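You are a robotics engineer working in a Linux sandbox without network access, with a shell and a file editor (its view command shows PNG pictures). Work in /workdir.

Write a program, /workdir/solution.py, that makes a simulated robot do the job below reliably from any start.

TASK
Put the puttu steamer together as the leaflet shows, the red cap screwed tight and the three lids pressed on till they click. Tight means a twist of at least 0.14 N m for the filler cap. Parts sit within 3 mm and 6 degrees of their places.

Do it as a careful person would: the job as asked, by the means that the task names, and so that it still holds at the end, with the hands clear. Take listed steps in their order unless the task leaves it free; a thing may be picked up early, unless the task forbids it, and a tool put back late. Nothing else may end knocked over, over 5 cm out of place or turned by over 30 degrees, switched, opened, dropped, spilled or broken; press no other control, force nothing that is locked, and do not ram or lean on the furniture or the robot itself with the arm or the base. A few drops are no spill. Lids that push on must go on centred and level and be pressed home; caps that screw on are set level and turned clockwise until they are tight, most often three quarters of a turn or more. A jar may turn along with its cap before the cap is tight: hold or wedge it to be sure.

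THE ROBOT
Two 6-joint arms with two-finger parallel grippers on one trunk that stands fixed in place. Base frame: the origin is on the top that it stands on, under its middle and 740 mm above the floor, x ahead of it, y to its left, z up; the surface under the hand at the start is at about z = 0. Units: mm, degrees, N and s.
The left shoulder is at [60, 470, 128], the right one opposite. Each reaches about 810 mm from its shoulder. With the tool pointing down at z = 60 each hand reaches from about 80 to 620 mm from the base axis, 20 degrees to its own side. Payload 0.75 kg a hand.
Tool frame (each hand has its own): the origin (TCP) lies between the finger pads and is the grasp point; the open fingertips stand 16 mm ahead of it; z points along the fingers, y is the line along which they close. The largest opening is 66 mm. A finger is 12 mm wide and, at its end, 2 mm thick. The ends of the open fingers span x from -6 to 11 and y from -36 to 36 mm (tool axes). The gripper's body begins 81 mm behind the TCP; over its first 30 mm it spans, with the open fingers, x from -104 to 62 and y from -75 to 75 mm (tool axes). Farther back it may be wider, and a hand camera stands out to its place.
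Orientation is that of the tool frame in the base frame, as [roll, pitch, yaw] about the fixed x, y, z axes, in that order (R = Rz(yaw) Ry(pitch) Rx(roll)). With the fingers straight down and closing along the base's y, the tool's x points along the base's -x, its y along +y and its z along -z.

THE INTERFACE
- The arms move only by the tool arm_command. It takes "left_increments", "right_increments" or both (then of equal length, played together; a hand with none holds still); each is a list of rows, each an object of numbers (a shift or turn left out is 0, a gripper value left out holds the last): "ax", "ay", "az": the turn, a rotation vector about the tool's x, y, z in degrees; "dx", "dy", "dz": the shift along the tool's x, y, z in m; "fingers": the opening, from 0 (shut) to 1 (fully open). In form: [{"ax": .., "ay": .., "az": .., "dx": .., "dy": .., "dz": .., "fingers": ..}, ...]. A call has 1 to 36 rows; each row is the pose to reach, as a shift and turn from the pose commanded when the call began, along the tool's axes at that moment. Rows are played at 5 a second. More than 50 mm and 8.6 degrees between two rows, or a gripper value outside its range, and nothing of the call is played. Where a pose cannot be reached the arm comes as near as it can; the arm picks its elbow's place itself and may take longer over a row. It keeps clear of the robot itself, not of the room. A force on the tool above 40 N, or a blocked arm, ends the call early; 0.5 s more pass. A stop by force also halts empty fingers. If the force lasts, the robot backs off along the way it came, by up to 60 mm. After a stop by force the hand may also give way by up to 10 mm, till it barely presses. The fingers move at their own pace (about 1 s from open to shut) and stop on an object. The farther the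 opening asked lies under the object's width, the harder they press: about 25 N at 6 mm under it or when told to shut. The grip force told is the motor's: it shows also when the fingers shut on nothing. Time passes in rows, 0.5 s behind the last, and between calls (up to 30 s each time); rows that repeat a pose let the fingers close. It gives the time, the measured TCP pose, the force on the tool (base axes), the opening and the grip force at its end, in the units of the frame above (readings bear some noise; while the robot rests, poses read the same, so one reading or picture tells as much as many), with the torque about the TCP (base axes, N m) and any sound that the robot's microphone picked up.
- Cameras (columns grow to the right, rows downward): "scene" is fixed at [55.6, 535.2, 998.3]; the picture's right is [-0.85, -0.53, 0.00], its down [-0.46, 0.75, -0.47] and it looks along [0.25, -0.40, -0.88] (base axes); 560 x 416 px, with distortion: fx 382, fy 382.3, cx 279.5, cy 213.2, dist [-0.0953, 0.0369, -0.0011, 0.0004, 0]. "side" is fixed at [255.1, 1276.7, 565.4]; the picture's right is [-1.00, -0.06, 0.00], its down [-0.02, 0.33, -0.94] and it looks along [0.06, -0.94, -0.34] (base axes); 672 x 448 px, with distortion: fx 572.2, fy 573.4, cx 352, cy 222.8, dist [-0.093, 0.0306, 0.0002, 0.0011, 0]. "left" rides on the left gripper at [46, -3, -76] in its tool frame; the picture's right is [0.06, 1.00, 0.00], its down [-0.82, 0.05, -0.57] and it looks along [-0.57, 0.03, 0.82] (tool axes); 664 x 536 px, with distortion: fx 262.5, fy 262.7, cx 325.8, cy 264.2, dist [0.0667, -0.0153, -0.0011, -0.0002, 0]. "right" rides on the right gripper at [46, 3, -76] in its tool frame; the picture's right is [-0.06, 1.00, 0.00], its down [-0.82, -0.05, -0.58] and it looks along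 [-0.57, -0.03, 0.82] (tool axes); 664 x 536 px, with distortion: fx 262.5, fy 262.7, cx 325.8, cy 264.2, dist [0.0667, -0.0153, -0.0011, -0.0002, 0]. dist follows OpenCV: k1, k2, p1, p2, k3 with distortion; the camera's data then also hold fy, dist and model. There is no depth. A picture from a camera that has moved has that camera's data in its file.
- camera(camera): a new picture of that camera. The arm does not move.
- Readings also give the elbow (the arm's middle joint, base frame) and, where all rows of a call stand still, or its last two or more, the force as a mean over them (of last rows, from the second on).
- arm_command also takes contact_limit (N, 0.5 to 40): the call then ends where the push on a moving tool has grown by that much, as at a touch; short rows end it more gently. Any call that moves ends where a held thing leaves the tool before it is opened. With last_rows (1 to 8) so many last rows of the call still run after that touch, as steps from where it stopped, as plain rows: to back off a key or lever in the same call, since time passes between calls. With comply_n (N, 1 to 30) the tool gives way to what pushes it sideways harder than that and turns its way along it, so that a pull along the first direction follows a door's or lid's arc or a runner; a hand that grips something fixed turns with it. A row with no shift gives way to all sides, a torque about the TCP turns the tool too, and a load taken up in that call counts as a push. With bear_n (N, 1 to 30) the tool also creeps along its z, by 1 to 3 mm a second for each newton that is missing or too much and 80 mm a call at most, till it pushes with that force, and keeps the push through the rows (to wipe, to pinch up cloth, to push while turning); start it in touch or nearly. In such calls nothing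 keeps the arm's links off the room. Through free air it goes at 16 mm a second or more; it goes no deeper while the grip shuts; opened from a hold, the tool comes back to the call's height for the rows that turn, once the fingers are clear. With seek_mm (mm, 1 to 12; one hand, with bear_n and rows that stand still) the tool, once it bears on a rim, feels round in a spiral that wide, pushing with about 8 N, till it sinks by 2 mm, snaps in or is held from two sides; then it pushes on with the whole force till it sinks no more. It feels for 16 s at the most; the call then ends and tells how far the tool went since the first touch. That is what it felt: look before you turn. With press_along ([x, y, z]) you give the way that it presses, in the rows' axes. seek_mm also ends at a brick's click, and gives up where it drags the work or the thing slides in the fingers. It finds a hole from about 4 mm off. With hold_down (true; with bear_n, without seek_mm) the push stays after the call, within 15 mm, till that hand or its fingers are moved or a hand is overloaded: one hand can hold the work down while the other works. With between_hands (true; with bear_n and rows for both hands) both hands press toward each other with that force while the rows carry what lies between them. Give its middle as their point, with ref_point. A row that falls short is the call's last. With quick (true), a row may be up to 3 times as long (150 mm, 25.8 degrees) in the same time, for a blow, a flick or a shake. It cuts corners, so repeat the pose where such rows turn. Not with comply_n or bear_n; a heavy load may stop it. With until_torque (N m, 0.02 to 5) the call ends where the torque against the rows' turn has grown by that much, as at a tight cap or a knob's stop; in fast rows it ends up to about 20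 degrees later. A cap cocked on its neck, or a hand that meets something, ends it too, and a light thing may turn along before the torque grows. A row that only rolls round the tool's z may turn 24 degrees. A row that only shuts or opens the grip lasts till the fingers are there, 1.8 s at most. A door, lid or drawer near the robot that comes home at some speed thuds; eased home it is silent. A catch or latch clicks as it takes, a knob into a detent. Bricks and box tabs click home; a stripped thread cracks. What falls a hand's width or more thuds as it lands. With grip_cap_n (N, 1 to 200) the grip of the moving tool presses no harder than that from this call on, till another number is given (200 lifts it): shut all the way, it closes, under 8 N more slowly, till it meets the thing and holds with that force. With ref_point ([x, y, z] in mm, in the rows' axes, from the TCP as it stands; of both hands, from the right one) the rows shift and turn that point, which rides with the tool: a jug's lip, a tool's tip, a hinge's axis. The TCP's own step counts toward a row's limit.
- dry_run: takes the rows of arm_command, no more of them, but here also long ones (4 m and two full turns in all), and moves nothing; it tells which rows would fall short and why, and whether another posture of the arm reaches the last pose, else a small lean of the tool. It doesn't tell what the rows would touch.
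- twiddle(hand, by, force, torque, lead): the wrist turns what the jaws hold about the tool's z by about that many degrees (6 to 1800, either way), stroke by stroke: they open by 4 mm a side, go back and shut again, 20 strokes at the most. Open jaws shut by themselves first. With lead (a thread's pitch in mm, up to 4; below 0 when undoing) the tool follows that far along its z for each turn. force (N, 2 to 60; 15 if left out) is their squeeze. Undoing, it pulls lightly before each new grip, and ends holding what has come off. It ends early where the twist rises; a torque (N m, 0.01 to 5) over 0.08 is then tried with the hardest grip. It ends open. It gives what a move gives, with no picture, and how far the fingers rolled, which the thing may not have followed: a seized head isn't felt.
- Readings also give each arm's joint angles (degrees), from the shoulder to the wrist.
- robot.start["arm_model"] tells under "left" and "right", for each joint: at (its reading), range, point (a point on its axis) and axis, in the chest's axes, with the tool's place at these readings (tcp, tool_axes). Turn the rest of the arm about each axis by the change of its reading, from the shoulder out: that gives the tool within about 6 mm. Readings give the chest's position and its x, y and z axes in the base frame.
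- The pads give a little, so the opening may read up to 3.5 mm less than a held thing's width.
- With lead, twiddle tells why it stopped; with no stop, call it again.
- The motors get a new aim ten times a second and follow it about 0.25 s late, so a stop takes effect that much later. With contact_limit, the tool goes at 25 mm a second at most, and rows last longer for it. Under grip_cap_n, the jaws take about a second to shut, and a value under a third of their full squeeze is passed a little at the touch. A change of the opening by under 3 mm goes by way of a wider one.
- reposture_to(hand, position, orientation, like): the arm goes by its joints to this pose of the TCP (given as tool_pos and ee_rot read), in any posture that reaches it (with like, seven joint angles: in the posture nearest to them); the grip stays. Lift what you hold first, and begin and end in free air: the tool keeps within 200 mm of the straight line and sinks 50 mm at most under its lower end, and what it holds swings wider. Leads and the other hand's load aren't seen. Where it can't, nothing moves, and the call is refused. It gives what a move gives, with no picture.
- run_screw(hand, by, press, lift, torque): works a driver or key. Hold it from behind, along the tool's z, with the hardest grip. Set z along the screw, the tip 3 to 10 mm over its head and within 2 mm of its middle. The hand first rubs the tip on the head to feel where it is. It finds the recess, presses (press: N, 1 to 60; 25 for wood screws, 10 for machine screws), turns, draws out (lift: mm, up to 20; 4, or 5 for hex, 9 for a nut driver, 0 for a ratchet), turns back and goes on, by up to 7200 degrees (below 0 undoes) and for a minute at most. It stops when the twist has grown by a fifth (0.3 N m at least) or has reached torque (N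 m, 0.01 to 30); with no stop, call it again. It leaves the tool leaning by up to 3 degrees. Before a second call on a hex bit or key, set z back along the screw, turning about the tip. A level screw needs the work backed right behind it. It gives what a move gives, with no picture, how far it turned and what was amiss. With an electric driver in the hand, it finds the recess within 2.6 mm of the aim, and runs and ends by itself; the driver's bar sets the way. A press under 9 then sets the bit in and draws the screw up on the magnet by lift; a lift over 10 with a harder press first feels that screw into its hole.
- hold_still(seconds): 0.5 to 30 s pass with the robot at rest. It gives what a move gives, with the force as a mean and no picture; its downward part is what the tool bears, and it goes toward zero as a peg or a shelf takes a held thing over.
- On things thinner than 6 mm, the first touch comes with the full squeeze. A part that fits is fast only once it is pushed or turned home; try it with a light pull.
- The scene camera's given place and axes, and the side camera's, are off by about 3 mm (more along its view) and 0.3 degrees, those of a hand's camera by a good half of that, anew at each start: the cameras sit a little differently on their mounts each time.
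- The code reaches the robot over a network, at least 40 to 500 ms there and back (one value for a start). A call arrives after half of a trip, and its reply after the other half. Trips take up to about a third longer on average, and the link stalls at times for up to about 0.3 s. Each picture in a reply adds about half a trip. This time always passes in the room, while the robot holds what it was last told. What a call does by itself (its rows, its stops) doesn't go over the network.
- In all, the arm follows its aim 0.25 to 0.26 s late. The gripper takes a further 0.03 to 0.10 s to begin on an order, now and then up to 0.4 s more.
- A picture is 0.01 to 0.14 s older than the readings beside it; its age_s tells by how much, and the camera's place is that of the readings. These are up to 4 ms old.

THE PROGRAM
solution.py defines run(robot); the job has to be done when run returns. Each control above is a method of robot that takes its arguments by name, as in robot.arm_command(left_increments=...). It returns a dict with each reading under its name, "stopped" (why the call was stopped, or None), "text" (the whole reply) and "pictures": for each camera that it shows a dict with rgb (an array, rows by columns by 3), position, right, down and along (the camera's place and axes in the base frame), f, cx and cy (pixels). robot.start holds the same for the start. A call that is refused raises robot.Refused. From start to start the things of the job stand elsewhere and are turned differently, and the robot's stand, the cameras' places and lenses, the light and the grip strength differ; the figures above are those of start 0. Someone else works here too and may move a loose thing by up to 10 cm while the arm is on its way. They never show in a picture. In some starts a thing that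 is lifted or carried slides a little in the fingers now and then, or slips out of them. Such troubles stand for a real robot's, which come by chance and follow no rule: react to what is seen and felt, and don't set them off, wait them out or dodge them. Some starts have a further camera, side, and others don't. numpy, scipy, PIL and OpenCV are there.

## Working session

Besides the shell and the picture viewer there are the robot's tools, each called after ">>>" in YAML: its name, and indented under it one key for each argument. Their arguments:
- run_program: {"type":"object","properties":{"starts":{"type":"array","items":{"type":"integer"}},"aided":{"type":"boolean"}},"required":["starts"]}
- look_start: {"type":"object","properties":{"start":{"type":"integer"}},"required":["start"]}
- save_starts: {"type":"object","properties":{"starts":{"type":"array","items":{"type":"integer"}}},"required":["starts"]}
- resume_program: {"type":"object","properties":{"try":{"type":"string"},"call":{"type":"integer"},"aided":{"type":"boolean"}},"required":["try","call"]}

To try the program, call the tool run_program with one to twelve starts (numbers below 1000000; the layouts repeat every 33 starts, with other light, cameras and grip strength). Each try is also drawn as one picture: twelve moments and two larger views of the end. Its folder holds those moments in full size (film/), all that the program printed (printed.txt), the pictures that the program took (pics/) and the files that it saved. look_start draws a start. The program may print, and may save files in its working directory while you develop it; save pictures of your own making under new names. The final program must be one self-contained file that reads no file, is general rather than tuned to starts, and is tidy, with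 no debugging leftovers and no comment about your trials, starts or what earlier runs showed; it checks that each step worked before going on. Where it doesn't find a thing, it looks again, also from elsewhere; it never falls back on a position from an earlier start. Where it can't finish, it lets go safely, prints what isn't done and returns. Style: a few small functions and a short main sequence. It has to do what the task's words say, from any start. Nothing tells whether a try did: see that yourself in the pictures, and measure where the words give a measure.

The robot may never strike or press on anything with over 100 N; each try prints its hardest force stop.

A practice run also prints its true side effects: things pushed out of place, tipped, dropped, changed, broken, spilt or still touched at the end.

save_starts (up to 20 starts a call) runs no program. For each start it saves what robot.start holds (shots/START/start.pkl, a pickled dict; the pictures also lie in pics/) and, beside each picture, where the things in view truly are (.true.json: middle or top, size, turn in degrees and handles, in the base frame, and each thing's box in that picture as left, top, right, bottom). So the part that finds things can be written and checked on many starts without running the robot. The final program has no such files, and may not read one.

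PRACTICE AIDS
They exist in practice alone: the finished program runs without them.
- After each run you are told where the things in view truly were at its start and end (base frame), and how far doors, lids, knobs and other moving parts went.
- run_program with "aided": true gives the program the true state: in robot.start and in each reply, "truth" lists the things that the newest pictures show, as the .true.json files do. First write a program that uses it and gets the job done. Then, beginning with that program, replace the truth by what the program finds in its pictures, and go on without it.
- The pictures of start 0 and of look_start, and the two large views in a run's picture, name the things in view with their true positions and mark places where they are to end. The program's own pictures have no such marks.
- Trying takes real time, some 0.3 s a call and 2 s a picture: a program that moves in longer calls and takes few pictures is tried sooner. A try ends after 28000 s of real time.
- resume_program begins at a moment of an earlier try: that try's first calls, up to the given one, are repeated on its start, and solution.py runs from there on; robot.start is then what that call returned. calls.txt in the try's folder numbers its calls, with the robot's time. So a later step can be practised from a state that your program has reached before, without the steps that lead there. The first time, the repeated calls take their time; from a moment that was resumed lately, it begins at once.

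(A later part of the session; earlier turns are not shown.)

```bash
cd /workdir && cat src/a_arm.py src/b_sight.py
```

```text
"""Puts the puttu steamer together: cap, tubes, sieves, coir grips, lids.

Lengths are in mm, angles in radians. A pose is a 4 x 4 matrix; a part's own frame has its
origin in the middle of its foot and z along its axis.
"""
import copy
import itertools
from collections import Counter
from contextlib import suppress
from dataclasses import dataclass
from functools import cached_property

import cv2
import numpy as np
from scipy import ndimage
from scipy.optimize import least_squares
from scipy.spatial.transform import Rotation

DEG = np.pi / 180
UP = np.array([0., 0., 1.])
inv = np.linalg.inv
norm = np.linalg.norm
rng = np.random.default_rng(0)


class Trouble(Exception):
    """A step did not work out."""


# ---------------------------------------------------------------- geometry

def shift(x=0., y=0., z=0.):
    x, y, z = np.broadcast_arrays(x, y, z)
    pose = np.tile(np.eye(4), x.shape + (1, 1))
    pose[..., :3, 3] = np.stack([x, y, z], -1)
    return pose


def turn(axis, angle):
    i, j = {'x': (1, 2), 'y': (2, 0), 'z': (0, 1)}[axis]
    pose = np.tile(np.eye(4), np.shape(angle) + (1, 1))
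    pose[..., i, i] = pose[..., j, j] = np.cos(angle)
    pose[..., j, i], pose[..., i, j] = np.sin(angle), -np.sin(angle)
    return pose


def twist(step):
    """The pose of a shift and a rotation vector."""
    pose = shift(*step[:3])
    pose[:3, :3] = Rotation.from_rotvec(step[3:6]).as_matrix()
    return pose


def untwist(pose):
    return np.r_[pose[:3, 3], Rotation.from_matrix(pose[:3, :3]).as_rotvec()]


def apply(pose, points):
    return points @ np.swapaxes(pose[..., :3, :3], -1, -2) + pose[..., None, :3, 3]


def unit(v):
    return v / (norm(v, axis=-1, keepdims=True) + 1e-12)


def leaning(heading, lean):
    """The tool pointing down, then leant towards a heading; its fingers close level."""
    return turn('z', heading) @ turn('y', np.pi - np.asarray(lean))


def between(start, end, fractions):
    """Poses on the straight way from start to end."""
    step = untwist(inv(start) @ end)
    return np.array([start @ twist(step * f) for f in fractions])


def eased(steps):
    """Fractions of a way that begin and end gently; none of them exceeds 1 / steps."""
    count = int(np.ceil(steps)) + 3
    speed = np.minimum(1, (np.minimum(np.arange(count), np.arange(count)[::-1]) + .5) / 3)
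    return np.cumsum(speed) / speed.sum()


# ---------------------------------------------------------------- the arms

UPPER_ARM, ELBOW_OFFSET, FOREARM, HAND = 300., 59.6, 300., 199.7
JOINT_LOW = np.array([-170, -80, 20, -170, 12, -170]) * DEG
JOINT_HIGH = np.array([170, 68, 160, 170, 122, 170]) * DEG
JOINT_STIFFNESS = np.array([43, 265, 227, 10.4, 37, 10.4])
FULL_OPENING = 66.


def chain(shoulder, q):
    """Frames of the elbow, the wrist and the tool for joint angles q."""
    q = np.moveaxis(np.asarray(q), -1, 0)
    elbow = shift(*shoulder) @ turn('z', q[0]) @ turn('y', q[1]) @ shift(ELBOW_OFFSET, 0, UPPER_ARM)
    wrist = elbow @ turn('y', q[2]) @ shift(z=FOREARM)
    return elbow, wrist, wrist @ turn('z', q[3]) @ turn('y', q[4]) @ shift(z=HAND) @ turn('z', q[5])


def solve_joints(shoulder, tool):
    """Joint angles for tool poses, elbow up; NaN beyond the arm's length."""
    wrist = tool[..., :3, 3] - HAND * tool[..., :3, 2] - shoulder
    out, span = np.hypot(wrist[..., 0], wrist[..., 1]), norm(wrist, axis=-1)
    upper, bend = np.hypot(UPPER_ARM, ELBOW_OFFSET), np.arctan2(ELBOW_OFFSET, UPPER_ARM)
    with np.errstate(invalid='ignore'):
        lift = np.arccos((span ** 2 + upper ** 2 - FOREARM ** 2) / (2 * span * upper))
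        fold = np.arccos((span ** 2 - upper ** 2 - FOREARM ** 2) / (2 * upper * FOREARM))
    q1, q2, q3 = np.arctan2(wrist[..., 1], wrist[..., 0]), np.arctan2(out, wrist[..., 2]) - lift - bend, fold + bend
    m = turn('y', -q2 - q3) @ turn('z', -q1) @ tool
    return np.stack([q1, q2, q3, np.arctan2(m[..., 1, 2], m[..., 0, 2]), np.arccos(np.clip(m[..., 2, 2], -1, 1)),
                     np.arctan2(m[..., 2, 1], -m[..., 2, 0])], -1)


def within_limits(q, margin=0.):
    return ((q > JOINT_LOW + margin) & (q < JOINT_HIGH - margin)).all(-1)


def sag(q):
    """How far the soft joints hang from their command under the arm's weight."""
    upper, fore = np.sin(q[1] + .2), np.sin(q[1] + q[2])
    return np.array([0, upper + .55 * fore, .65 * fore, 0, 0, 0]) * DEG


def backlash(q):
    """How far friction lets the joints trail their command; the shoulder's grows with its load."""
    return np.array([.3, .2, .45, .14, .1, .3]) * DEG + np.abs(sag(q)) * [0, .5, 0, 0, 0, 0]


def bend(q, push):
    """How far the joints give when the tool pushes straight down with so many newtons."""
    heights = chain((0, 0, 0), q + np.r_[np.zeros((1, 6)), np.eye(6) * 1e-3])[2][:, 2, 3]
    return -push * (heights[1:] - heights[0]) / JOINT_STIFFNESS


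class Arm:
    """One arm: its readings, its calibration and moves that allow for sag and friction."""

    def __init__(self, robot, side):
        self.robot, self.side = robot, side
        self.shoulder = np.add(robot.start['arm_model'][side]['point'][1], robot.start['chest position'])
        self.errors = np.zeros(15)      # joint offsets, the camera on its mount, the arm's base
        self.play = np.zeros(6)         # how far each joint trails its command through friction
        self.load, self.view, self.table_tints, self.clicked = None, None, [], False
        self.read(robot.start)
        picture = robot.start['pictures'][side]
        self.mount = inv(self.reading) @ camera_pose(picture)

    def read(self, reply):
        self.reply = reply
        self.reading = shift(*reply[self.side + '_tool_pos'])
        self.reading[:3, :3] = Rotation.from_euler('xyz', reply[self.side + '_ee_rot'], degrees=True).as_matrix()
        self.motors = solve_joints(self.shoulder, self.reading)
        if np.isnan(self.motors).any():
            sign = -1 if self.side == 'left' else 1
            self.motors = np.delete(reply[self.side + '_joint angles'], 2) * [sign, 1, 1, sign, 1, sign] * DEG
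        self.opening = reply[self.side + '_opening']
        self.force, self.torque = np.array(reply[self.side + '_ft_force']), np.array(reply[self.side + '_ft_torque'])

    @property
    def base(self):
        return self.shoulder + self.errors[12:]

    @property
    def joints(self):
        return self.motors + self.errors[:6]

    @property
    def tool(self):
        return chain(self.base, self.joints)[2]

    def solve(self, tool):
        return solve_joints(self.base, tool)

    def send(self, poses, opening=None, **options):
        """Plays poses given from the commanded pose, along its axes; tells whether the torque asked for came."""
        rows = [dict(zip(('dx', 'dy', 'dz', 'ax', 'ay', 'az'), map(float, untwist(p) / [1e3, 1e3, 1e3, DEG, DEG, DEG])))
                for p in poses]
        if opening is not None:
            rows = [dict(row, fingers=float(np.clip(opening / FULL_OPENING, 0, 1))) for row in rows]
        self.read(self.robot.arm_command(**{self.side + '_increments': rows}, **options))
        self.clicked |= 'heard: snap' in self.reply['text']
        stopped = self.reply['stopped']
        if stopped:
            self.play = np.zeros(6)
        if self.load and self.opening < self.load.width - 5:
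            self.load = None
            raise Trouble('a part has slipped from the fingers')
        if stopped and not options:
            raise Trouble(stopped)
        return bool(stopped)

    def follow(self, path, opening=None, push=None, **options):
        """Follows a path of joint angles; tells whether the torque asked for came.

        With push the tool is in touch with something, and pushes down on it with so many newtons.
        What it then falls short by is taken back in its next move.
        """
        if np.isnan(path).any():
            raise Trouble('a pose lies out of reach')
        for piece in np.array_split(path, int(np.ceil(len(path) / 35))):
            before = last = self.motors
            trailing, aims = np.clip(self.play / backlash(before), -1, 1), []
            surplus = self.play - trailing * backlash(before) - bend(before, push or 0)
            for row, q in enumerate(piece - self.errors[:6], 1):
                moving = np.abs(q - last) > .015 * DEG
                trailing = trailing if push else np.where(moving, np.sign(q - last), trailing)
                last = np.where(moving, q, last)
                play = trailing * backlash(last) + bend(last, push or 0) + surplus * max(1 - row / min(len(piece), 4), 0)
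                aims.append(last + play - sag(last))
            start = chain(self.shoulder, before + self.play - sag(before))[2]
            if self.send(inv(start) @ chain(self.shoulder, aims + aims[-1:])[2], opening, **options):
                return True
            self.play = play + last - self.motors
            if push is None:
                self.play = np.clip(self.play, -backlash(last), backlash(last))

    def swing(self, goal, opening=None):
        """Goes to a posture with all joints in step."""
        if np.isnan(goal).any():
            raise Trouble('a pose lies out of reach')
        way = np.linspace(self.joints, goal, 30)
        tools = chain(self.base, way)[2]
        steps = np.abs([untwist(inv(a) @ b) for a, b in zip(tools, tools[1:])])
        rows = 29 * max(norm(steps[:, :3], axis=1).max() / 38, norm(steps[:, 3:], axis=1).max() / (7 * DEG))
        self.follow(way[0] + eased(rows)[:, None] * (goal - way[0]), opening)

    def glide(self, goal, step=20., opening=None, push=None):
        """Goes straight to a tool pose, by at most step mm in a row."""
        way = untwist(inv(self.tool) @ goal)
        rows = max(norm(way[:3]) / step, norm(way[3:]) / (step * DEG / 4))
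        path = self.solve(between(self.tool, goal, eased(rows) if rows > .5 else [.5, 1]))
        self.follow(path, opening, push)

    def draw_back(self, goal):
        """Goes straight towards a tool pose, as far as the arm reaches."""
        path = self.solve(between(self.tool, goal, eased(norm(goal[:3, 3] - self.tool[:3, 3]) / 9)))
        reached = np.cumprod(~np.isnan(path).any(1)) > 0
        if reached.any():
            self.follow(path[reached])

    def press(self, push):
        """Pushes down where it is; with no push, it only stops pressing."""
        self.follow(np.tile(self.joints, (4, 1)), push=push)

    def fingers(self, opening):
        self.send([np.eye(4)] * 2, opening)


def camera_pose(picture):
    u, _, v = np.linalg.svd(np.stack([picture['right'], picture['down'], picture['along']], 1))
    pose = shift(*picture['position'])
    pose[:3, :3] = u @ v
    return pose
# ---------------------------------------------------------------- pictures

FINGER_OUTLINE = np.array([(-1.5, 0, 14.5), (7.2, 0, 16.5), (7.2, 2, 16.5), (28, 17, -42), (31, 23, -53), (31, 40, -60),
                           (0, 60, -75), (-30, 6, -70), (-26, 5.5, -54)])


class View:
    """A picture of a hand's camera, without its lens distortion."""

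    def __init__(self, arm, picture):
        self.arm, self.opening, self.carried = arm, arm.opening, []
        motors = solve_joints(arm.shoulder, camera_pose(picture) @ inv(arm.mount))
        self.motors = arm.motors if np.isnan(motors).any() else motors
        self.lens = np.array([[picture['f'], 0, picture['cx']], [0, picture['fy'], picture['cy']], [0, 0, 1]])
        size = picture['rgb'].shape[1::-1]
        maps = cv2.initUndistortRectifyMap(self.lens, np.array(picture['dist']), None, self.lens, size, cv2.CV_32F)
        self.rgb = cv2.remap(picture['rgb'], *maps, cv2.INTER_CUBIC, borderMode=cv2.BORDER_REPLICATE)
        self.free = (maps[0] > 2) & (maps[0] < size[0] - 3) & (maps[1] > 2) & (maps[1] < size[1] - 3)
        self.place()
        self.free &= ~self.fingers()

    def place(self):
        """Works out the camera's pose with the arm's present calibration."""
        self.tool = chain(self.arm.base, self.motors + self.arm.errors[:6])[2]
        self.pose = self.tool @ self.arm.mount @ twist(self.arm.errors[6:12])

    def imagined(self, tool):
        """The view's geometry as it would be with the tool at another pose."""
        view, move = copy.copy(self), tool @ inv(self.tool)
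        view.tool, view.pose, view.carried = tool, move @ self.pose, [Part(p.shape, move @ p.pose) for p in self.carried]
        return view

    def shows(self, points, parts):
        """Which points are in the picture, and hidden neither by the hand nor by these parts."""
        shown = sample(self.free, self.project(points)) > .9
        for part in (*self.carried, *parts):
            shown[shown] = ~hidden(points[shown], self.pose[:3, 3], part)
        return shown

    def project(self, points):
        seen = (points - self.pose[:3, 3]) @ self.pose[:3, :3] @ self.lens.T
        return seen[..., :2] / np.maximum(seen[..., 2:], 1e-3)

    def rays(self, pixels):
        return np.c_[pixels, np.ones(len(pixels))] @ inv(self.lens).T @ self.pose[:3, :3].T

    def fingers(self):
        """Where the hand's own fingers are in the picture."""
        mask = np.zeros(self.free.shape, np.uint8)
        for side in (1, -1):
            corners = self.project(apply(self.tool, (FINGER_OUTLINE + [0, self.opening / 2, 0]) * [1, side, 1]))
            cv2.fillPoly(mask, [np.int32(corners)], 1)
        return cv2.dilate(mask, np.ones((9, 9))) > 0

    @cached_property
    def slopes(self):
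        """How the colours change to the right and downward; dark regions count for more."""
        level = cv2.GaussianBlur(np.log(np.float32(self.rgb) + 30) * 100, (0, 0), .8)
        return np.int16(cv2.Sobel(level, -1, 1, 0) * 1.25), np.int16(cv2.Sobel(level, -1, 0, 1) * 1.25)

    @cached_property
    def edge_distance(self):
        """For eight directions, the distance to the nearest edge that runs so, in quarter pixels."""
        edges = cv2.Canny(*self.slopes, 22, 45, L2gradient=True) > 0
        right, down = np.float32(self.slopes)
        facing = np.arctan2((2 * right * down).sum(-1), (right ** 2 - down ** 2).sum(-1)) * 4 / np.pi
        others = [~edges | ~self.free | (np.abs((facing - k + 4) % 8 - 4) > .85) for k in range(8)]
        return np.uint8([np.minimum(cv2.distanceTransform(np.uint8(o), cv2.DIST_L2, 3) * 4, 255) for o in others])

    def tints(self):
        """Redness and blueness as against the table's, and brightness."""
        smooth = cv2.GaussianBlur(self.rgb.astype(np.float32), (0, 0), 1) + 2
        red, blue = np.log(smooth[..., 0] / smooth[..., 1]), np.log(smooth[..., 2] / smooth[..., 1])
        table = (red < -.06) & (blue < -.05) & (smooth[..., 1] > 50)
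        if table.mean() > .05:
            self.arm.table_tints.append((np.median(red[table]), np.median(blue[table])))
        usual = np.median(self.arm.table_tints or [(-.17, -.16)], 0)
        return red - usual[0], blue - usual[1], smooth.max(-1)

    def ground(self):
        """Masks of the green table and of the brown boards."""
        red, blue, bright = self.tints()
        green = (np.hypot(red, blue) < .09) & (bright > 45)
        brown = (red > .24) & (red < .62) & (blue > -.12) & (blue < .15) & (bright > 25)
        return [cv2.morphologyEx(np.uint8(mask & self.free), cv2.MORPH_OPEN, np.ones((5, 5))) for mask in (green, brown)]

    def classes(self):
        """Masks of where the picture shows anything, bare ground, red and coir."""
        red, blue, _ = self.tints()
        return np.uint8(np.dstack([self.free, np.maximum(*self.ground()), red > .7, (red > .28) & (blue < -.17)]) * self.free[..., None])


def sample(image, pixels):
    """An image's values at pixels, in the shape in which these come."""
    flat = np.float32(pixels).reshape(-1, 2)
    flat = np.r_[flat, np.zeros((-len(flat) % 1000, 2), np.float32)].reshape(-1, 1000, 2)
    values = cv2.remap(image if image.dtype == np.int16 else np.float32(image), np.clip(flat, -9, 9999), None, cv2.INTER_LINEAR)
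    return np.float32(values).reshape((-1,) + image.shape[2:])[:pixels.size // 2].reshape(pixels.shape[:-1] + image.shape[2:])


# ---------------------------------------------------------------- calibration on the two boards

GRID_STEP = 3.
GRID = np.stack(np.meshgrid(np.arange(-120, 800, GRID_STEP), np.arange(-800, 800, GRID_STEP), 0., indexing='ij'), -1)[:, :, 0]
BOARD_HALF, BOARD_TOP = 150., 12.
ERROR_SPREAD = np.r_[np.array([.8, .8, .8, 2, 2, 2]) * DEG, [2] * 3, [.2 * DEG] * 3, [3, 3, 1]]


def board_outline(view):
    """Pixels where a board meets the table."""
    green, brown = view.ground()
    rgb = np.float32(view.rgb)
    balance = np.exp(-np.median(view.arm.table_tints or [(-.17, -.16)], 0)[0] - .17)
    greenness = cv2.GaussianBlur(rgb[..., 1] - rgb[..., 0] * balance, (0, 0), 1.3)
    slope = np.stack(np.gradient(greenness)[::-1], -1)
    steep = norm(slope, axis=-1)
    near = cv2.dilate(green, np.ones((11, 11))) & cv2.dilate(brown, np.ones((11, 11)))
    pixels = np.argwhere(near & (steep > 2.5))[:, ::-1]
    if not len(pixels):
        return np.zeros((0, 2))
    across = unit(sample(slope, pixels))
    profile = sample(steep, pixels + np.arange(-3, 4)[:, None, None] * across)
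    good = (profile.argmax(0) == 3) & (sample(green, pixels + 7 * across) > .5) & (sample(brown, pixels - 7 * across) > .5)
    before, peak, after = profile[2:5, good]
    return (pixels[good] + across[good] * (.5 * (before - after) / (before - 2 * peak + after))[:, None])[::5]


def off_outline(view, pixels, boards):
    """How many pixels each point lies outside the nearest board's outline."""
    rays, misses = view.rays(pixels), []
    for x, y, yaw, stretch in boards:
        frame = shift(x, y) @ turn('z', yaw)
        eye, ray = (inv(frame) @ view.pose)[:3, 3], rays @ frame[:3, :3]
        edges = []
        for height, inset in ((.3, 2.3), (BOARD_TOP - .3, .3)):
            drop = eye[2] - height
            depth = drop / np.maximum(-ray[:, 2:], 1e-3)
            way = depth * ray[:, :2]
            outside = np.abs(eye[:2] + way) - (BOARD_HALF - inset + np.array([stretch, -stretch]))
            outside = outside * drop / np.hypot(drop, way) / depth * view.lens[0, 0]
            edges.append(outside.max(1))
        misses.append(np.min(edges, 0))
    return np.min(misses, 0)


def rough_boards(views):
    """Middle, turn and stretch of the two boards, from uncalibrated views."""
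    green, brown = sum(np.array([sample(mask, view.project(GRID)) for mask in view.ground()]) for view in views)
    labels, count = ndimage.label(ndimage.binary_opening(brown > green, np.ones((7, 7))))
    boards = []
    for label in np.argsort(-np.bincount(labels.ravel())[1:])[:2] + 1:
        middle, _, angle = cv2.minAreaRect(np.float32(GRID[labels == label][:, :2]))
        boards.append([*middle, angle * DEG, 0])
    if len(boards) < 2:
        raise Trouble('the boards are not to be seen')
    return np.array(boards)


def calibrate(arms, views):
    """Fits the errors of both arms so that all views agree on the boards, and gives these."""
    outlines = [board_outline(view) for view in views]

    def misfit(values):
        for arm, errors in zip(arms, values[:30].reshape(2, 15)):
            arm.errors = errors * ERROR_SPREAD
        for view in views:
            view.place()
        return np.concatenate([off_outline(view, pixels, values[30:].reshape(2, 4)) for view, pixels in zip(views, outlines)])

    def cost(values, scale):
        miss = misfit(values) / scale
        return np.r_[np.sign(miss) * np.sqrt(np.log1p(miss ** 2)) * .4, values[:30], values[33::4] / 5]

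    values = np.r_[np.concatenate([arm.errors / ERROR_SPREAD for arm in arms]), rough_boards(views).ravel()]
    for scale in (12, 5, 2, 1):
        values = least_squares(cost, values, args=(scale,), x_scale='jac', max_nfev=12).x
    if np.median(np.abs(misfit(values))) > 1:
        raise Trouble('the views do not agree')
    return values[30:].reshape(2, 4)
```

```bash
cd /workdir && cat src/c_parts.py src/d_bench.py
```

```text
# ---------------------------------------------------------------- the parts

@dataclass(eq=False)
class Shape:
    """A part's form: upright hollow cylinders, and the circles at which it shows an edge."""
    name: str
    solids: list        # inner and outer radius, foot, top, x, y
    rings: list = ()    # radius, height, x, y
    sides: list = ()    # radius, foot and top of the stretches whose silhouettes show
    rests: list = ()    # the ways in which it can rest: tilt in degrees, height of its middle

    def __post_init__(self):
        self.solids = np.array([tuple(solid) + (0, 0)[len(solid) - 4:] for solid in self.solids], float)
        self.rings = [tuple(ring) + (0, 0)[len(ring) - 2:] for ring in self.rings]
        self.radius, self.height = self.solids[:, 1].max(), self.solids[:, 3].max()

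    def resting(self, spot, rest, yaw=0.):
        return Part(self, shift(*spot + rest[1] * UP) @ turn('z', yaw) @ turn('y', rest[0] * DEG) @ shift(z=-self.height / 2))


@dataclass(eq=False)
class Part:
    shape: Shape
    pose: np.ndarray

    @property
    def middle(self):
        return self.pose[:3, 3] + self.pose[:3, 2] * self.shape.height / 2

    @property
    def tilt(self):
        return np.arccos(np.clip(self.pose[2, 2], -1, 1))

    @cached_property
    def seats(self):
        return [Seat(shape, self, at) for shape, at in SEATS.get(self.shape, ())]

    @property
    def riders(self):
        """All that has been put on or into it."""
        return [rider for seat in self.seats if seat.part for rider in (seat.part, *seat.part.riders)]

    def move(self, pose):
        for rider in self.riders:
            rider.pose = pose @ inv(self.pose) @ rider.pose
        self.pose = pose


@dataclass(eq=False)
class Seat:
    """Where a part belongs: on a base, over a point of it."""
    shape: Shape
    base: Part
    at: tuple
    part: Part = None
    fast: bool = False      # the part has clicked on or is screwed tight

    @property
    def home(self):
        if not self.part or self.shape in (CAP, LID):
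            return self.fast
        if self.shape is SIEVE or any(seat.fast for seat in self.part.seats):
            return True
        low = self.offset(self.part.pose)[2] < HANDLING[self.shape].seat + 5
        return low and (self.shape is COIR or self.part.tilt < 4.5 * DEG)

    def pose(self, height):
        return self.base.pose @ shift(*self.at, height)

    def offset(self, pose):
        """Where the foot of a part with this pose is, in the seat's frame."""
        return (inv(self.pose(0)) @ pose)[:3, 3]


POT_TOP = 82.
NOZZLES = [(52 * np.cos(a), 52 * np.sin(a)) for a in np.array([90, 210, 330]) * DEG]
POT = Shape('pot', [(0, 99.5, 0, 60), (0, 90, 60, 80), (0, 8.5, 80, 93.7)]
            + [(0, r, 80, top, *at) for at in NOZZLES for r, top in ((21.5, 97), (19.3, 99.7))],
            [(91, 81), (8.8, 94), (6.8, 94)] + [(r, 100, *at) for at in NOZZLES for r in (4.85, 19.6)])
CAP = Shape('cap', [(9.6, 14.7, .3, 18.2), (0, 14, 15, 18.8)], [(14.3, 19), (14.95, .3), (9.4, 0)], [(15.05, 1, 17)],
            [(0, 9.5), (30, 15), (90, 15), (180, 9.5)])
TUBE = Shape('tube', [(23.5, 25, 0, 124.8), (25, 28.7, 33.2, 35.8)],
             [(23.3, 0), (25.3, .2), (29, 36), (25.25, 36), (23.3, 125), (24.75, 125)], [(25.3, 0, 32), (25.3, 37, 123)],
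             [(0, 62.5), (92, 28), (180, 62.5)])
SIEVE = Shape('sieve', [(0, 21.3, 0, 1.3), (0, 1.3, 1.3, 76), (0, 5.4, 76, 87.8)],
              [(21.55, 1.5), (5.75, 76), (5.4, 88)], [(1.55, 2, 75), (5.75, 76, 88)], [(0, 44), (100, 13)])
COIR = Shape('coir grip', [(26.4, 29.8, 2, 39.6), (27.5, 29, 0, 2)], [(26.15, 3), (30.1, 2), (26.15, 40), (30.1, 39.6)],
             [(30.1, 1, 39)], [(0, 20), (17, 27.5), (90, 30)])
LID = Shape('lid', [(0, 28.4, 0, 13.6), (0, 8, 13.6, 30.8)], [(29, .4), (28.6, 13.8), (8.4, 15), (8, 31)],
            [(28.85, 0, 13), (8.55, 15, 31)], [(0, 15.5), (17, 23), (90, 29), (115, 26), (140, 17), (160, 20), (180, 15.5)])
SEATS = {POT: [(CAP, (0, 0))] + [(TUBE, at) for at in NOZZLES], TUBE: [(shape, (0, 0)) for shape in (SIEVE, COIR, LID)]}
WANTED = {CAP: 1, TUBE: 3, SIEVE: 3, COIR: 3, LID: 3}       # in the leaflet's order


def hidden(points, eye, part):
    """Which points the part hides from the eye."""
    frame = inv(part.pose)
    start = apply(frame, points)[:, None]
    way = apply(frame, eye[None]) - start + 1e-6
    inner, outer, foot, top = part.shape.solids[:, :4].T
    off, flat = start[..., :2] - part.shape.solids[:, 4:], (way[..., :2] ** 2).sum(-1)
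    nearest = -(off * way[..., :2]).sum(-1) / flat
    enter, leave = np.clip(np.sort([(foot - start[..., 2]) / way[..., 2], (top - start[..., 2]) / way[..., 2]], 0), 0, 1)

    def within(radius):
        half = np.sqrt(np.maximum(nearest ** 2 - ((off ** 2).sum(-1) - radius ** 2) / flat, 0))
        return np.maximum(np.minimum(nearest + half, leave) - np.maximum(nearest - half, enter), 0)

    return (within(outer) - within(inner)).sum(1) * norm(way[:, 0], axis=1) > .2


def outline(part, view, others=(), spacing=3.):
    """Points on those edges of a part that a view shows, and the directions across them in it."""
    eye = (inv(part.pose) @ view.pose)[:3, 3]
    points, tangents = [], []
    for radius, height, x, y in part.shape.rings:
        angles = np.linspace(0, 2 * np.pi, int((18 + 3 * radius) / spacing * 2), endpoint=False)
        points.append(np.c_[x + radius * np.cos(angles), y + radius * np.sin(angles), height + 0 * angles])
        tangents.append(np.c_[-np.sin(angles), np.cos(angles), 0 * angles])
    for (radius, foot, top), side in itertools.product(part.shape.sides, (1, -1)):
        if norm(eye[:2]) > radius:
            angle = np.arctan2(eye[1], eye[0]) + side * np.arccos(radius / norm(eye[:2]))
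            heights = np.arange(foot + 2, top - 1, spacing)[:, None]
            points.append([radius * np.cos(angle), radius * np.sin(angle), 0] + heights * UP)
            tangents.append(UP + 0 * heights)
    points, tangents = apply(part.pose, np.concatenate(points)), np.concatenate(tangents) @ part.pose[:3, :3].T
    shown = view.shows(points, (part, *others))
    along = unit(view.project(points[shown] + .1 * tangents[shown]) - view.project(points[shown]))
    return points[shown], along[:, ::-1] * [1, -1]


def linearised(part, view, others, frame, spread):
    """The outline's pixels, their normals, and how they move as the part moves within its spread."""
    points, normals = outline(part, view, others)
    pixels = view.project(points)
    moves = [view.project(apply(frame @ twist(step * .01) @ inv(frame), points)) - pixels for step in np.diag(spread)]
    return pixels, normals, np.array(moves) * 100


def edge_fit(view, pixels, normals, blur):
    """From 0 to 1 for each pixel: how near it is to an edge that runs the right way."""
    height, width = view.free.shape
    facing = np.int32(np.round(np.arctan2(normals[:, 1], normals[:, 0]) * 8 / np.pi)) % 8
    u, v = np.int32(np.clip(pixels[..., 0] + .5, 0, width - 1)), np.int32(np.clip(pixels[..., 1] + .5, 0, height - 1))
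    return np.float32(1 / (1 + (np.arange(256) / 4 / blur) ** 2))[view.edge_distance[facing, v, u]]


def edge_offsets(view, pixels, normals, reach=3):
    """How far along its normal each pixel lies from the nearest clear edge; NaN where there is none."""
    steps = np.arange(-reach - 1, reach + 1.1, .5)
    places = pixels + steps[:, None, None] * normals
    right, down = (sample(slope, places) for slope in view.slopes)
    steep = norm(right * normals[:, :1] + down * normals[:, 1:], axis=-1)
    peaks = (steep[1:-1] > steep[:-2]) & (steep[1:-1] >= steep[2:]) & (steep[1:-1] > 35)
    best = (peaks * np.sqrt(steep[1:-1]) / (1 + (steps[1:-1, None] / 1.5) ** 2)).argmax(0) + 1
    before, peak, after = (steep[best + k, np.arange(len(pixels))] for k in (-1, 0, 1))
    found = peaks.any(0)
    return np.where(found, steps[best] + .25 * (before - after) / np.where(found, before - 2 * peak + after, 1), np.nan)


def fit(part, views, frame, spread, others=()):
    """Moves a part onto the edges that the views show; gives it and the share of its outline that is there.

    spread tells how far it may plausibly be shifted along and turned about the axes of frame.
    """
    def moved(values):
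        return Part(part.shape, frame @ twist(values * spread) @ inv(frame) @ part.pose)

    def linear(values):
        here = frame @ twist(values * spread)
        return [(view, *linearised(moved(values), view, others, here, spread)) for view in views]

    values, width = np.zeros(6), 1.
    for _ in range(2):
        seen = linear(values)
        count = sum(len(pixels) for _, pixels, _, _ in seen)
        if count < 15:
            return part, 0.
        sway = np.sqrt(sum(((moves * normals).sum(-1) ** 2).sum(1) for _, _, normals, moves in seen) / count)
        trials, spot = np.zeros((1, 6)), norm(sway) * width
        while spot > .5:
            scatter = rng.normal(size=(1200, 6)) * np.minimum(width, spot / (sway + 1e-9) / 1.5)
            trials = np.r_[trials, trials[rng.integers(len(trials), size=1200)] + scatter]
            score = sum(edge_fit(view, pixels + np.tensordot(trials, moves, 1), normals, max(1, spot / 5)).sum(1)
                        for view, pixels, normals, moves in seen) / count
            trials, spot = trials[np.argsort(.004 * ((values + trials) ** 2).sum(1) - score)[:12]], spot / 2.5
        values, width = values + trials[0], .25
    for _ in range(4):
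        seen = linear(values)
        offsets = np.concatenate([edge_offsets(view, pixels, normals) for view, pixels, normals, _ in seen if len(pixels)] or [[]])
        found = ~np.isnan(offsets)
        slopes = np.concatenate([(moves * normals).sum(-1).T for _, _, normals, moves in seen])[found]
        weighted = slopes.T / (1 + (offsets[found] / .7) ** 2) * min(1, 80 * len(views) / max(len(offsets), 1))
        values = values + np.linalg.solve(weighted @ slopes + np.eye(6), weighted @ offsets[found] - values)
    return moved(values), (np.abs(offsets[found]) < 1.2).sum() / max(len(offsets), 30)
# ---------------------------------------------------------------- the bench and the ways across it

PARK = np.array([0, -22, 90, 0, 112, 0]) * DEG
SURVEY = np.array([(1, -42, 111, -28, 92, -126), (5, 12, 64, -15, 88, -138), (-13, 22, 46, -33, 105, -106),
                   (-57, 21, 44, -32, 103, -116), (-41, 20, 41, -2, 110, 13), (-72, -10, 86, 31, 115, 75),
                   (-72, 2, 71, 20, 79, 145), (-14, -30, 102, 26, 102, 107), (-3, -20, 88, 15, 112, 92),
                   (-4, 20, 42, 8, 109, 142)]) * DEG
STAND = Part(Shape('stand', [(0, 55, 0, 110), (0, 40, 110, 900, -20, 0)]
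                   + [(0, r, 0, h, x, y) for y in (470, -470) for x, r, h in ((60, 112, 25), (60, 80, 170), (-50, 85, 40))]), np.eye(4))
KEEP_OUT = Part(Shape('keep out', [(0, 63, 0, 90)] + [(0, r, 0, h, 60, y) for y in (470, -470) for r, h in ((120, 100), (102, 130))]), np.eye(4))
HANDLES = Shape('handles', [(0, 21, 52, 68, x, y) for x in (111, -111) for y in (15, -15)])
PARKED_HAND = Shape('parked hand', [(0, 50, 315, 700), (0, 110, 410, 700), (0, 70, 380, 700, -140, 0)])
SPREAD_UNITS = np.array([1, 1, 1, DEG, DEG, DEG])
IN_HAND, SLID = np.array([[1.5, 1, 1.5, .7, 1.2, .7], [6, 1, 6, 1.5, 10, 1.5]]) * SPREAD_UNITS
CHANCE, LIKELY, SURE = .4, .56, .65     # shares of an outline that meet edges
LEAFLET_HEIGHT, LEAFLET_SLANT = 265., 30 * DEG


def hand_spheres(opening):
    """Spheres in the tool frame that enclose the hand: x, y, z, radius."""
    fingers = [(x, side * (opening / 2 + y), 16 - back, .04 * back) for back in (0, 8, 17, 28, 41, 55, 70) for side in (1, -1)
               for x in (7.2 + .37 * back, -1.5 - .37 * back) for y in (.08 * back, 3 + .29 * back)]
    carriages = [(x, side * (opening / 2 + 20), -74, 22) for x in (-12, 12) for side in (1, -1)]
    rail = [(x, y, -99, 24) for x in (-20, 12) for y in (-57, -20, 20, 57)]
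    return np.array(fingers + carriages + rail + [(51, 0, -88, 17), (-80, 0, -116, 33), (-45, 0, -130, 28),
                                                  (0, 0, -150, 38), (0, 0, -200, 42)])


def part_spheres(part):
    """Small spheres on a part's skin."""
    angles = np.arange(8) * np.pi / 4
    points = [(radius * np.cos(a), radius * np.sin(a), z) for _, radius, foot, top, _, _ in part.shape.solids
              for z in np.arange(foot, top + 1, (top - foot) / np.ceil((top - foot) / 25)) for a in angles[:1 + 7 * (radius > 3)]]
    return np.c_[apply(part.pose, np.array(points)), np.zeros(len(points))]


def riding_spheres(arm, opening=0):
    """Spheres round the hand and what it holds."""
    return np.concatenate([hand_spheres(max(arm.opening, opening))] + ([arm.load.spheres] if arm.load else []))


def distance_to(part, points):
    x, y, z = np.float32(inv(part.pose)[:3, :3] @ (points - part.pose[:3, 3]).T)
    _, radius, foot, top, at_x, at_y = np.float32(part.shape.solids.T[..., None])
    radial, axial = np.sqrt((x - at_x) ** 2 + (y - at_y) ** 2) - radius, np.maximum(foot - z, z - top)
    outside = np.sqrt(np.maximum(radial, 0) ** 2 + np.maximum(axial, 0) ** 2)
    return (outside + np.minimum(np.maximum(radial, axial), 0)).min(0)


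@dataclass(eq=False)
class Load:
    """A part in the fingers, with its pose in the tool frame: as it was gripped, and as it was last seen."""
    part: Part
    width: float
    gripped: np.ndarray
    pose: np.ndarray
    origin: np.ndarray      # where the tool was when it gripped
    seen: bool = True

    @property
    def spheres(self):
        return part_spheres(Part(self.part.shape, self.pose))


class Bench:
    """The two arms and all that is known of the table before them."""

    def __init__(self, robot):
        self.robot = robot
        self.arms = [Arm(robot, 'left'), Arm(robot, 'right')]
        self.boards, self.pot, self.parts = None, None, []
        self.tries = Counter()      # grips that were begun and did not work out

    @property
    def seats(self):
        """The seats there are so far, in the leaflet's order."""
        seats = [seat for part in (self.pot, *self.pot.riders) for seat in part.seats]
        return sorted(seats, key=lambda seat: list(WANTED).index(seat.shape))

    @property
    def missing(self):
        found = [part.shape for part in self.parts]
        return [shape for shape, count in WANTED.items() if found.count(shape) < count]

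    def loose(self, shape):
        return [part for part in self.parts if part.shape is shape and part not in self.pot.riders]

    def look(self, arm):
        """A new view; it also tells how a held part now sits in the fingers."""
        view = arm.view = View(arm, self.robot.camera(camera=arm.side)['pictures'][arm.side])
        arm.motors, load = view.motors, arm.load
        if load:
            start = Part(load.part.shape, view.tool @ load.gripped)
            (part, score), (slid, slid_score) = (fit(start, [view], view.tool, s, self.beside(start)) for s in (IN_HAND, SLID))
            if slid_score > max(score + .15, LIKELY):
                dbg('SLID', score, slid_score)
                part, score, load.gripped = slid, slid_score, inv(view.tool) @ slid.pose
            dbg('held', view, part, score, untwist(inv(view.tool) @ part.pose @ inv(load.pose)))
            if score > CHANCE:
                load.pose = inv(view.tool) @ part.pose
            elif load.seen:
                load.seen = False
                raise Trouble(f'the {part.shape.name} has shifted in the fingers')
            view.carried = [Part(part.shape, view.tool @ load.pose)]
        return view

    def beside(self, part):
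        return [other for other in self.parts if other is not part and norm(other.middle - part.middle) < 220]

    def locate(self, part, views, doubt, tilt=None, least=.45, yaw=3):
        """Corrects a part's pose, which is in doubt by so many mm, from views; gives how well they show it, or 0."""
        start, frame = Part(part.shape, part.pose), shift(*part.middle)
        if tilt is None:
            tilt = min(1.5 * doubt, 5) if part.tilt > 6 * DEG else 2 if part.shape in (TUBE, SIEVE) else .2
        if tilt < 1:
            start.pose = frame @ turn('z', np.arctan2(part.pose[1, 0], part.pose[0, 0])) @ shift(z=-part.shape.height / 2)
        yaw = max(doubt / 2, yaw) if part.shape is POT or part.tilt > 45 * DEG else 0
        found, score = fit(start, views, frame, SPREAD_UNITS * [doubt, doubt, 1.8, tilt, tilt, yaw], self.beside(part))
        dbg('locate', views[-1], found, score, untwist(inv(frame) @ found.pose @ inv(part.pose) @ frame))
        if score > least:
            part.move(found.pose)
        return score * (score > least)

    def survey(self, arm):
        """Views of this arm's half of the table, from high above it; later ones are taken from other places."""
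        views, side = [], np.sign(arm.shoulder[1])
        aside = rng.uniform([-8, 0, 0, -6, -5, -22], [0, 0, 0, 6, 5, 22], SURVEY.shape) * DEG * (arm.view is not None)
        for posture in (SURVEY + aside) * [side, 1, 1, side, 1, side]:
            if not self.pot or self.gaps(arm, posture[None], riding_spheres(arm)).min() > 25:
                self.travel(arm, posture)
                views.append(self.look(arm))
        self.park(arm)
        return views

    def park(self, arm):
        if np.abs(arm.joints - PARK).max() > 8 * DEG:
            self.travel(arm, PARK)

    def on_board(self, points):
        """How far points lie beside the nearest board; negative on it."""
        gaps = []
        for x, y, yaw, stretch in self.boards:
            local = np.abs(apply(inv(shift(x, y) @ turn('z', yaw)), points))
            gaps.append(np.maximum(local[..., 0] - stretch, local[..., 1] + stretch) - BOARD_HALF)
        return np.min(gaps, 0)

    def ground(self, points):
        """The points of the table, a board or the pot's top that lie under these."""
        heights = (self.on_board(points) < 0) * BOARD_TOP
        if self.pot:
            heights[norm(points[..., :2] - self.pot.pose[:2, 3], axis=-1) < 88] = POT_TOP
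        return points * [1, 1, 0] + heights[..., None] * UP

    def shares(self, views, height):
        """For each grid cell, at a height above it: the shares of views in which it is bare, covered, red and coir."""
        cells, total = self.ground(GRID) + height * UP, 0
        for view in views:
            way = cells - view.pose[:3, 3]
            steep = np.clip(2 + norm(way[..., :2], axis=-1, keepdims=True) / way[..., 2:], 0, 1)
            total = total + sample(view.classes(), view.project(cells)) * steep
        seen, bare, red, coir = np.moveaxis(total, -1, 0)
        return np.array([bare, seen - bare, red, coir]) / (seen + .3)

    def measure_room(self, views):
        """Finds the table's edges, at two of which stand walls, and the leaflet."""
        bare = self.shares(views, 0)[0] > .25
        xs, ys = GRID[:, 0, 0], GRID[0, :, 1]
        self.near, self.far = xs[bare.mean(1) > .25][[0, -1]]
        self.right, self.left = ys[bare.mean(0) > .25][[0, -1]]
        runs, _ = ndimage.label((bare[np.abs(xs - self.far + 100) < 90].mean(0) < .4) & (ys > self.right) & (ys < self.left))
        covered = runs == np.bincount(runs[runs > 0]).argmax()
        fronts = [xs[column & (xs < self.far - 185)].max(initial=0) for column in bare.T[covered]]
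        self.leaflet = np.percentile(fronts, 75) - 5, ys[covered].mean(), np.ptp(ys[covered]) / 2 + 8

    def distances(self, points, skip=()):
        """How far points are from the nearest obstacle."""
        flat = points.reshape(-1, 3)
        x, y, z = flat.T
        front, middle, half = self.leaflet
        leaflet = np.max([(front - x) * np.cos(LEAFLET_SLANT) + z * np.sin(LEAFLET_SLANT), np.abs(y - middle) - half,
                          z - LEAFLET_HEIGHT], 0)
        gaps = np.min([z, self.far - x, y - self.right, leaflet, np.maximum(self.on_board(flat), z - BOARD_TOP),
                       distance_to(STAND, flat)], 0)
        parts = [part for part in self.parts if part not in skip]
        for part in parts + [Part(HANDLES, p.pose) for p in parts if p.shape is POT]:
            at, reach = part.middle, part.shape.radius + part.shape.height / 2 + 100
            near = np.flatnonzero((x - at[0]) ** 2 + (y - at[1]) ** 2 + (z - at[2]) ** 2 < reach ** 2)
            gaps[near] = np.minimum(gaps[near], distance_to(part, flat[near]))
        return gaps.reshape(points.shape[:-1])

    def gaps(self, arm, postures, spheres, skip=()):
        """For each posture, the room around the arm's links and around spheres that ride with the tool."""
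        elbow, wrist, tool = chain(arm.base, postures)
        points = np.concatenate([apply(tool, spheres[:, :3]), apply(elbow, np.array([[-ELBOW_OFFSET, 0, 0]])),
                                 apply(wrist, np.outer([0, -75, -150, -225], UP))], -2)
        parked = Part(PARKED_HAND, shift(*chain(arm.shoulder * [1, -1, 1], PARK)[2][:2, 3]))
        gaps = self.distances(points, skip)
        for zone in (parked, KEEP_OUT):
            gaps = np.minimum(gaps, distance_to(zone, points.reshape(-1, 3)).reshape(gaps.shape))
        return gaps - np.r_[spheres[:, 3], 52, 42, 42, 42, 42]

    def travel(self, arm, goal, opening=None):
        """Takes the arm and what it holds to a posture, round all that is in the way."""
        if not self.pot or np.isnan(goal).any():
            return arm.swing(goal)
        for other in self.arms:
            if other is not arm and goal is not PARK:
                self.park(other)
        spheres = riding_spheres(arm, opening or 0)
        start, ends = arm.joints, self.gaps(arm, np.array([arm.joints, goal]), spheres)
        cruise = 200 + (.6 * arm.load.part.shape.height if arm.load else 0)

        def margin(stops):
            """1 if a route has all the room that is wanted, 0 if it has just the least that will do."""
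            way = np.concatenate([np.linspace(a, b, 4 + int(np.abs(b - a).max() / (2 * DEG))) for a, b in zip(stops, stops[1:])])
            tools = chain(arm.base, way)[2][:, :3, 3]
            apart = norm(tools[:, None] - tools[[0, -1]], axis=-1)
            wanted, least = np.minimum((ends - 3 + .2 * apart[..., None]).min(1), 25), np.minimum(ends.min(0) - 8, 2)
            high = np.minimum(tools[[0, -1], 2] - 10 + .5 * apart, cruise).min(1)
            return min(((self.gaps(arm, way, spheres) - least) / (wanted - least)).min(), 1 + (tools[:, 2] - high).min() / 100)

        def raised(posture):
            lifts = rng.uniform([0, -30, -30, 0, -15, 0], [0, 0, 15, 0, 25, 0], (40, 6)) * DEG * rng.uniform(.3, 1.5, (40, 1))
            return [q for q in posture + lifts if within_limits(q)] or [posture]

        routes = [[start, goal]] + [[start, q, goal] for at in (0, .5, 1) for q in raised(start + at * (goal - start))]
        routes += [[start, a, b, goal] for _ in range(3) for a, b in zip(raised(start), raised(goal))]
        routes += [[start, a, PARK, b, goal] for a, b in zip(raised(start), raised(goal))]
        routes.sort(key=lambda stops: norm(np.diff(stops, axis=0), axis=1).sum() + .1 * len(stops))
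        route = next((stops for stops in routes if margin(stops) > 1), None) or max(routes, key=margin)
        if margin(route) < 0 and goal is not PARK:
            raise Trouble('there is no free way')
        for posture in route[1:]:
            arm.swing(posture, opening)
```

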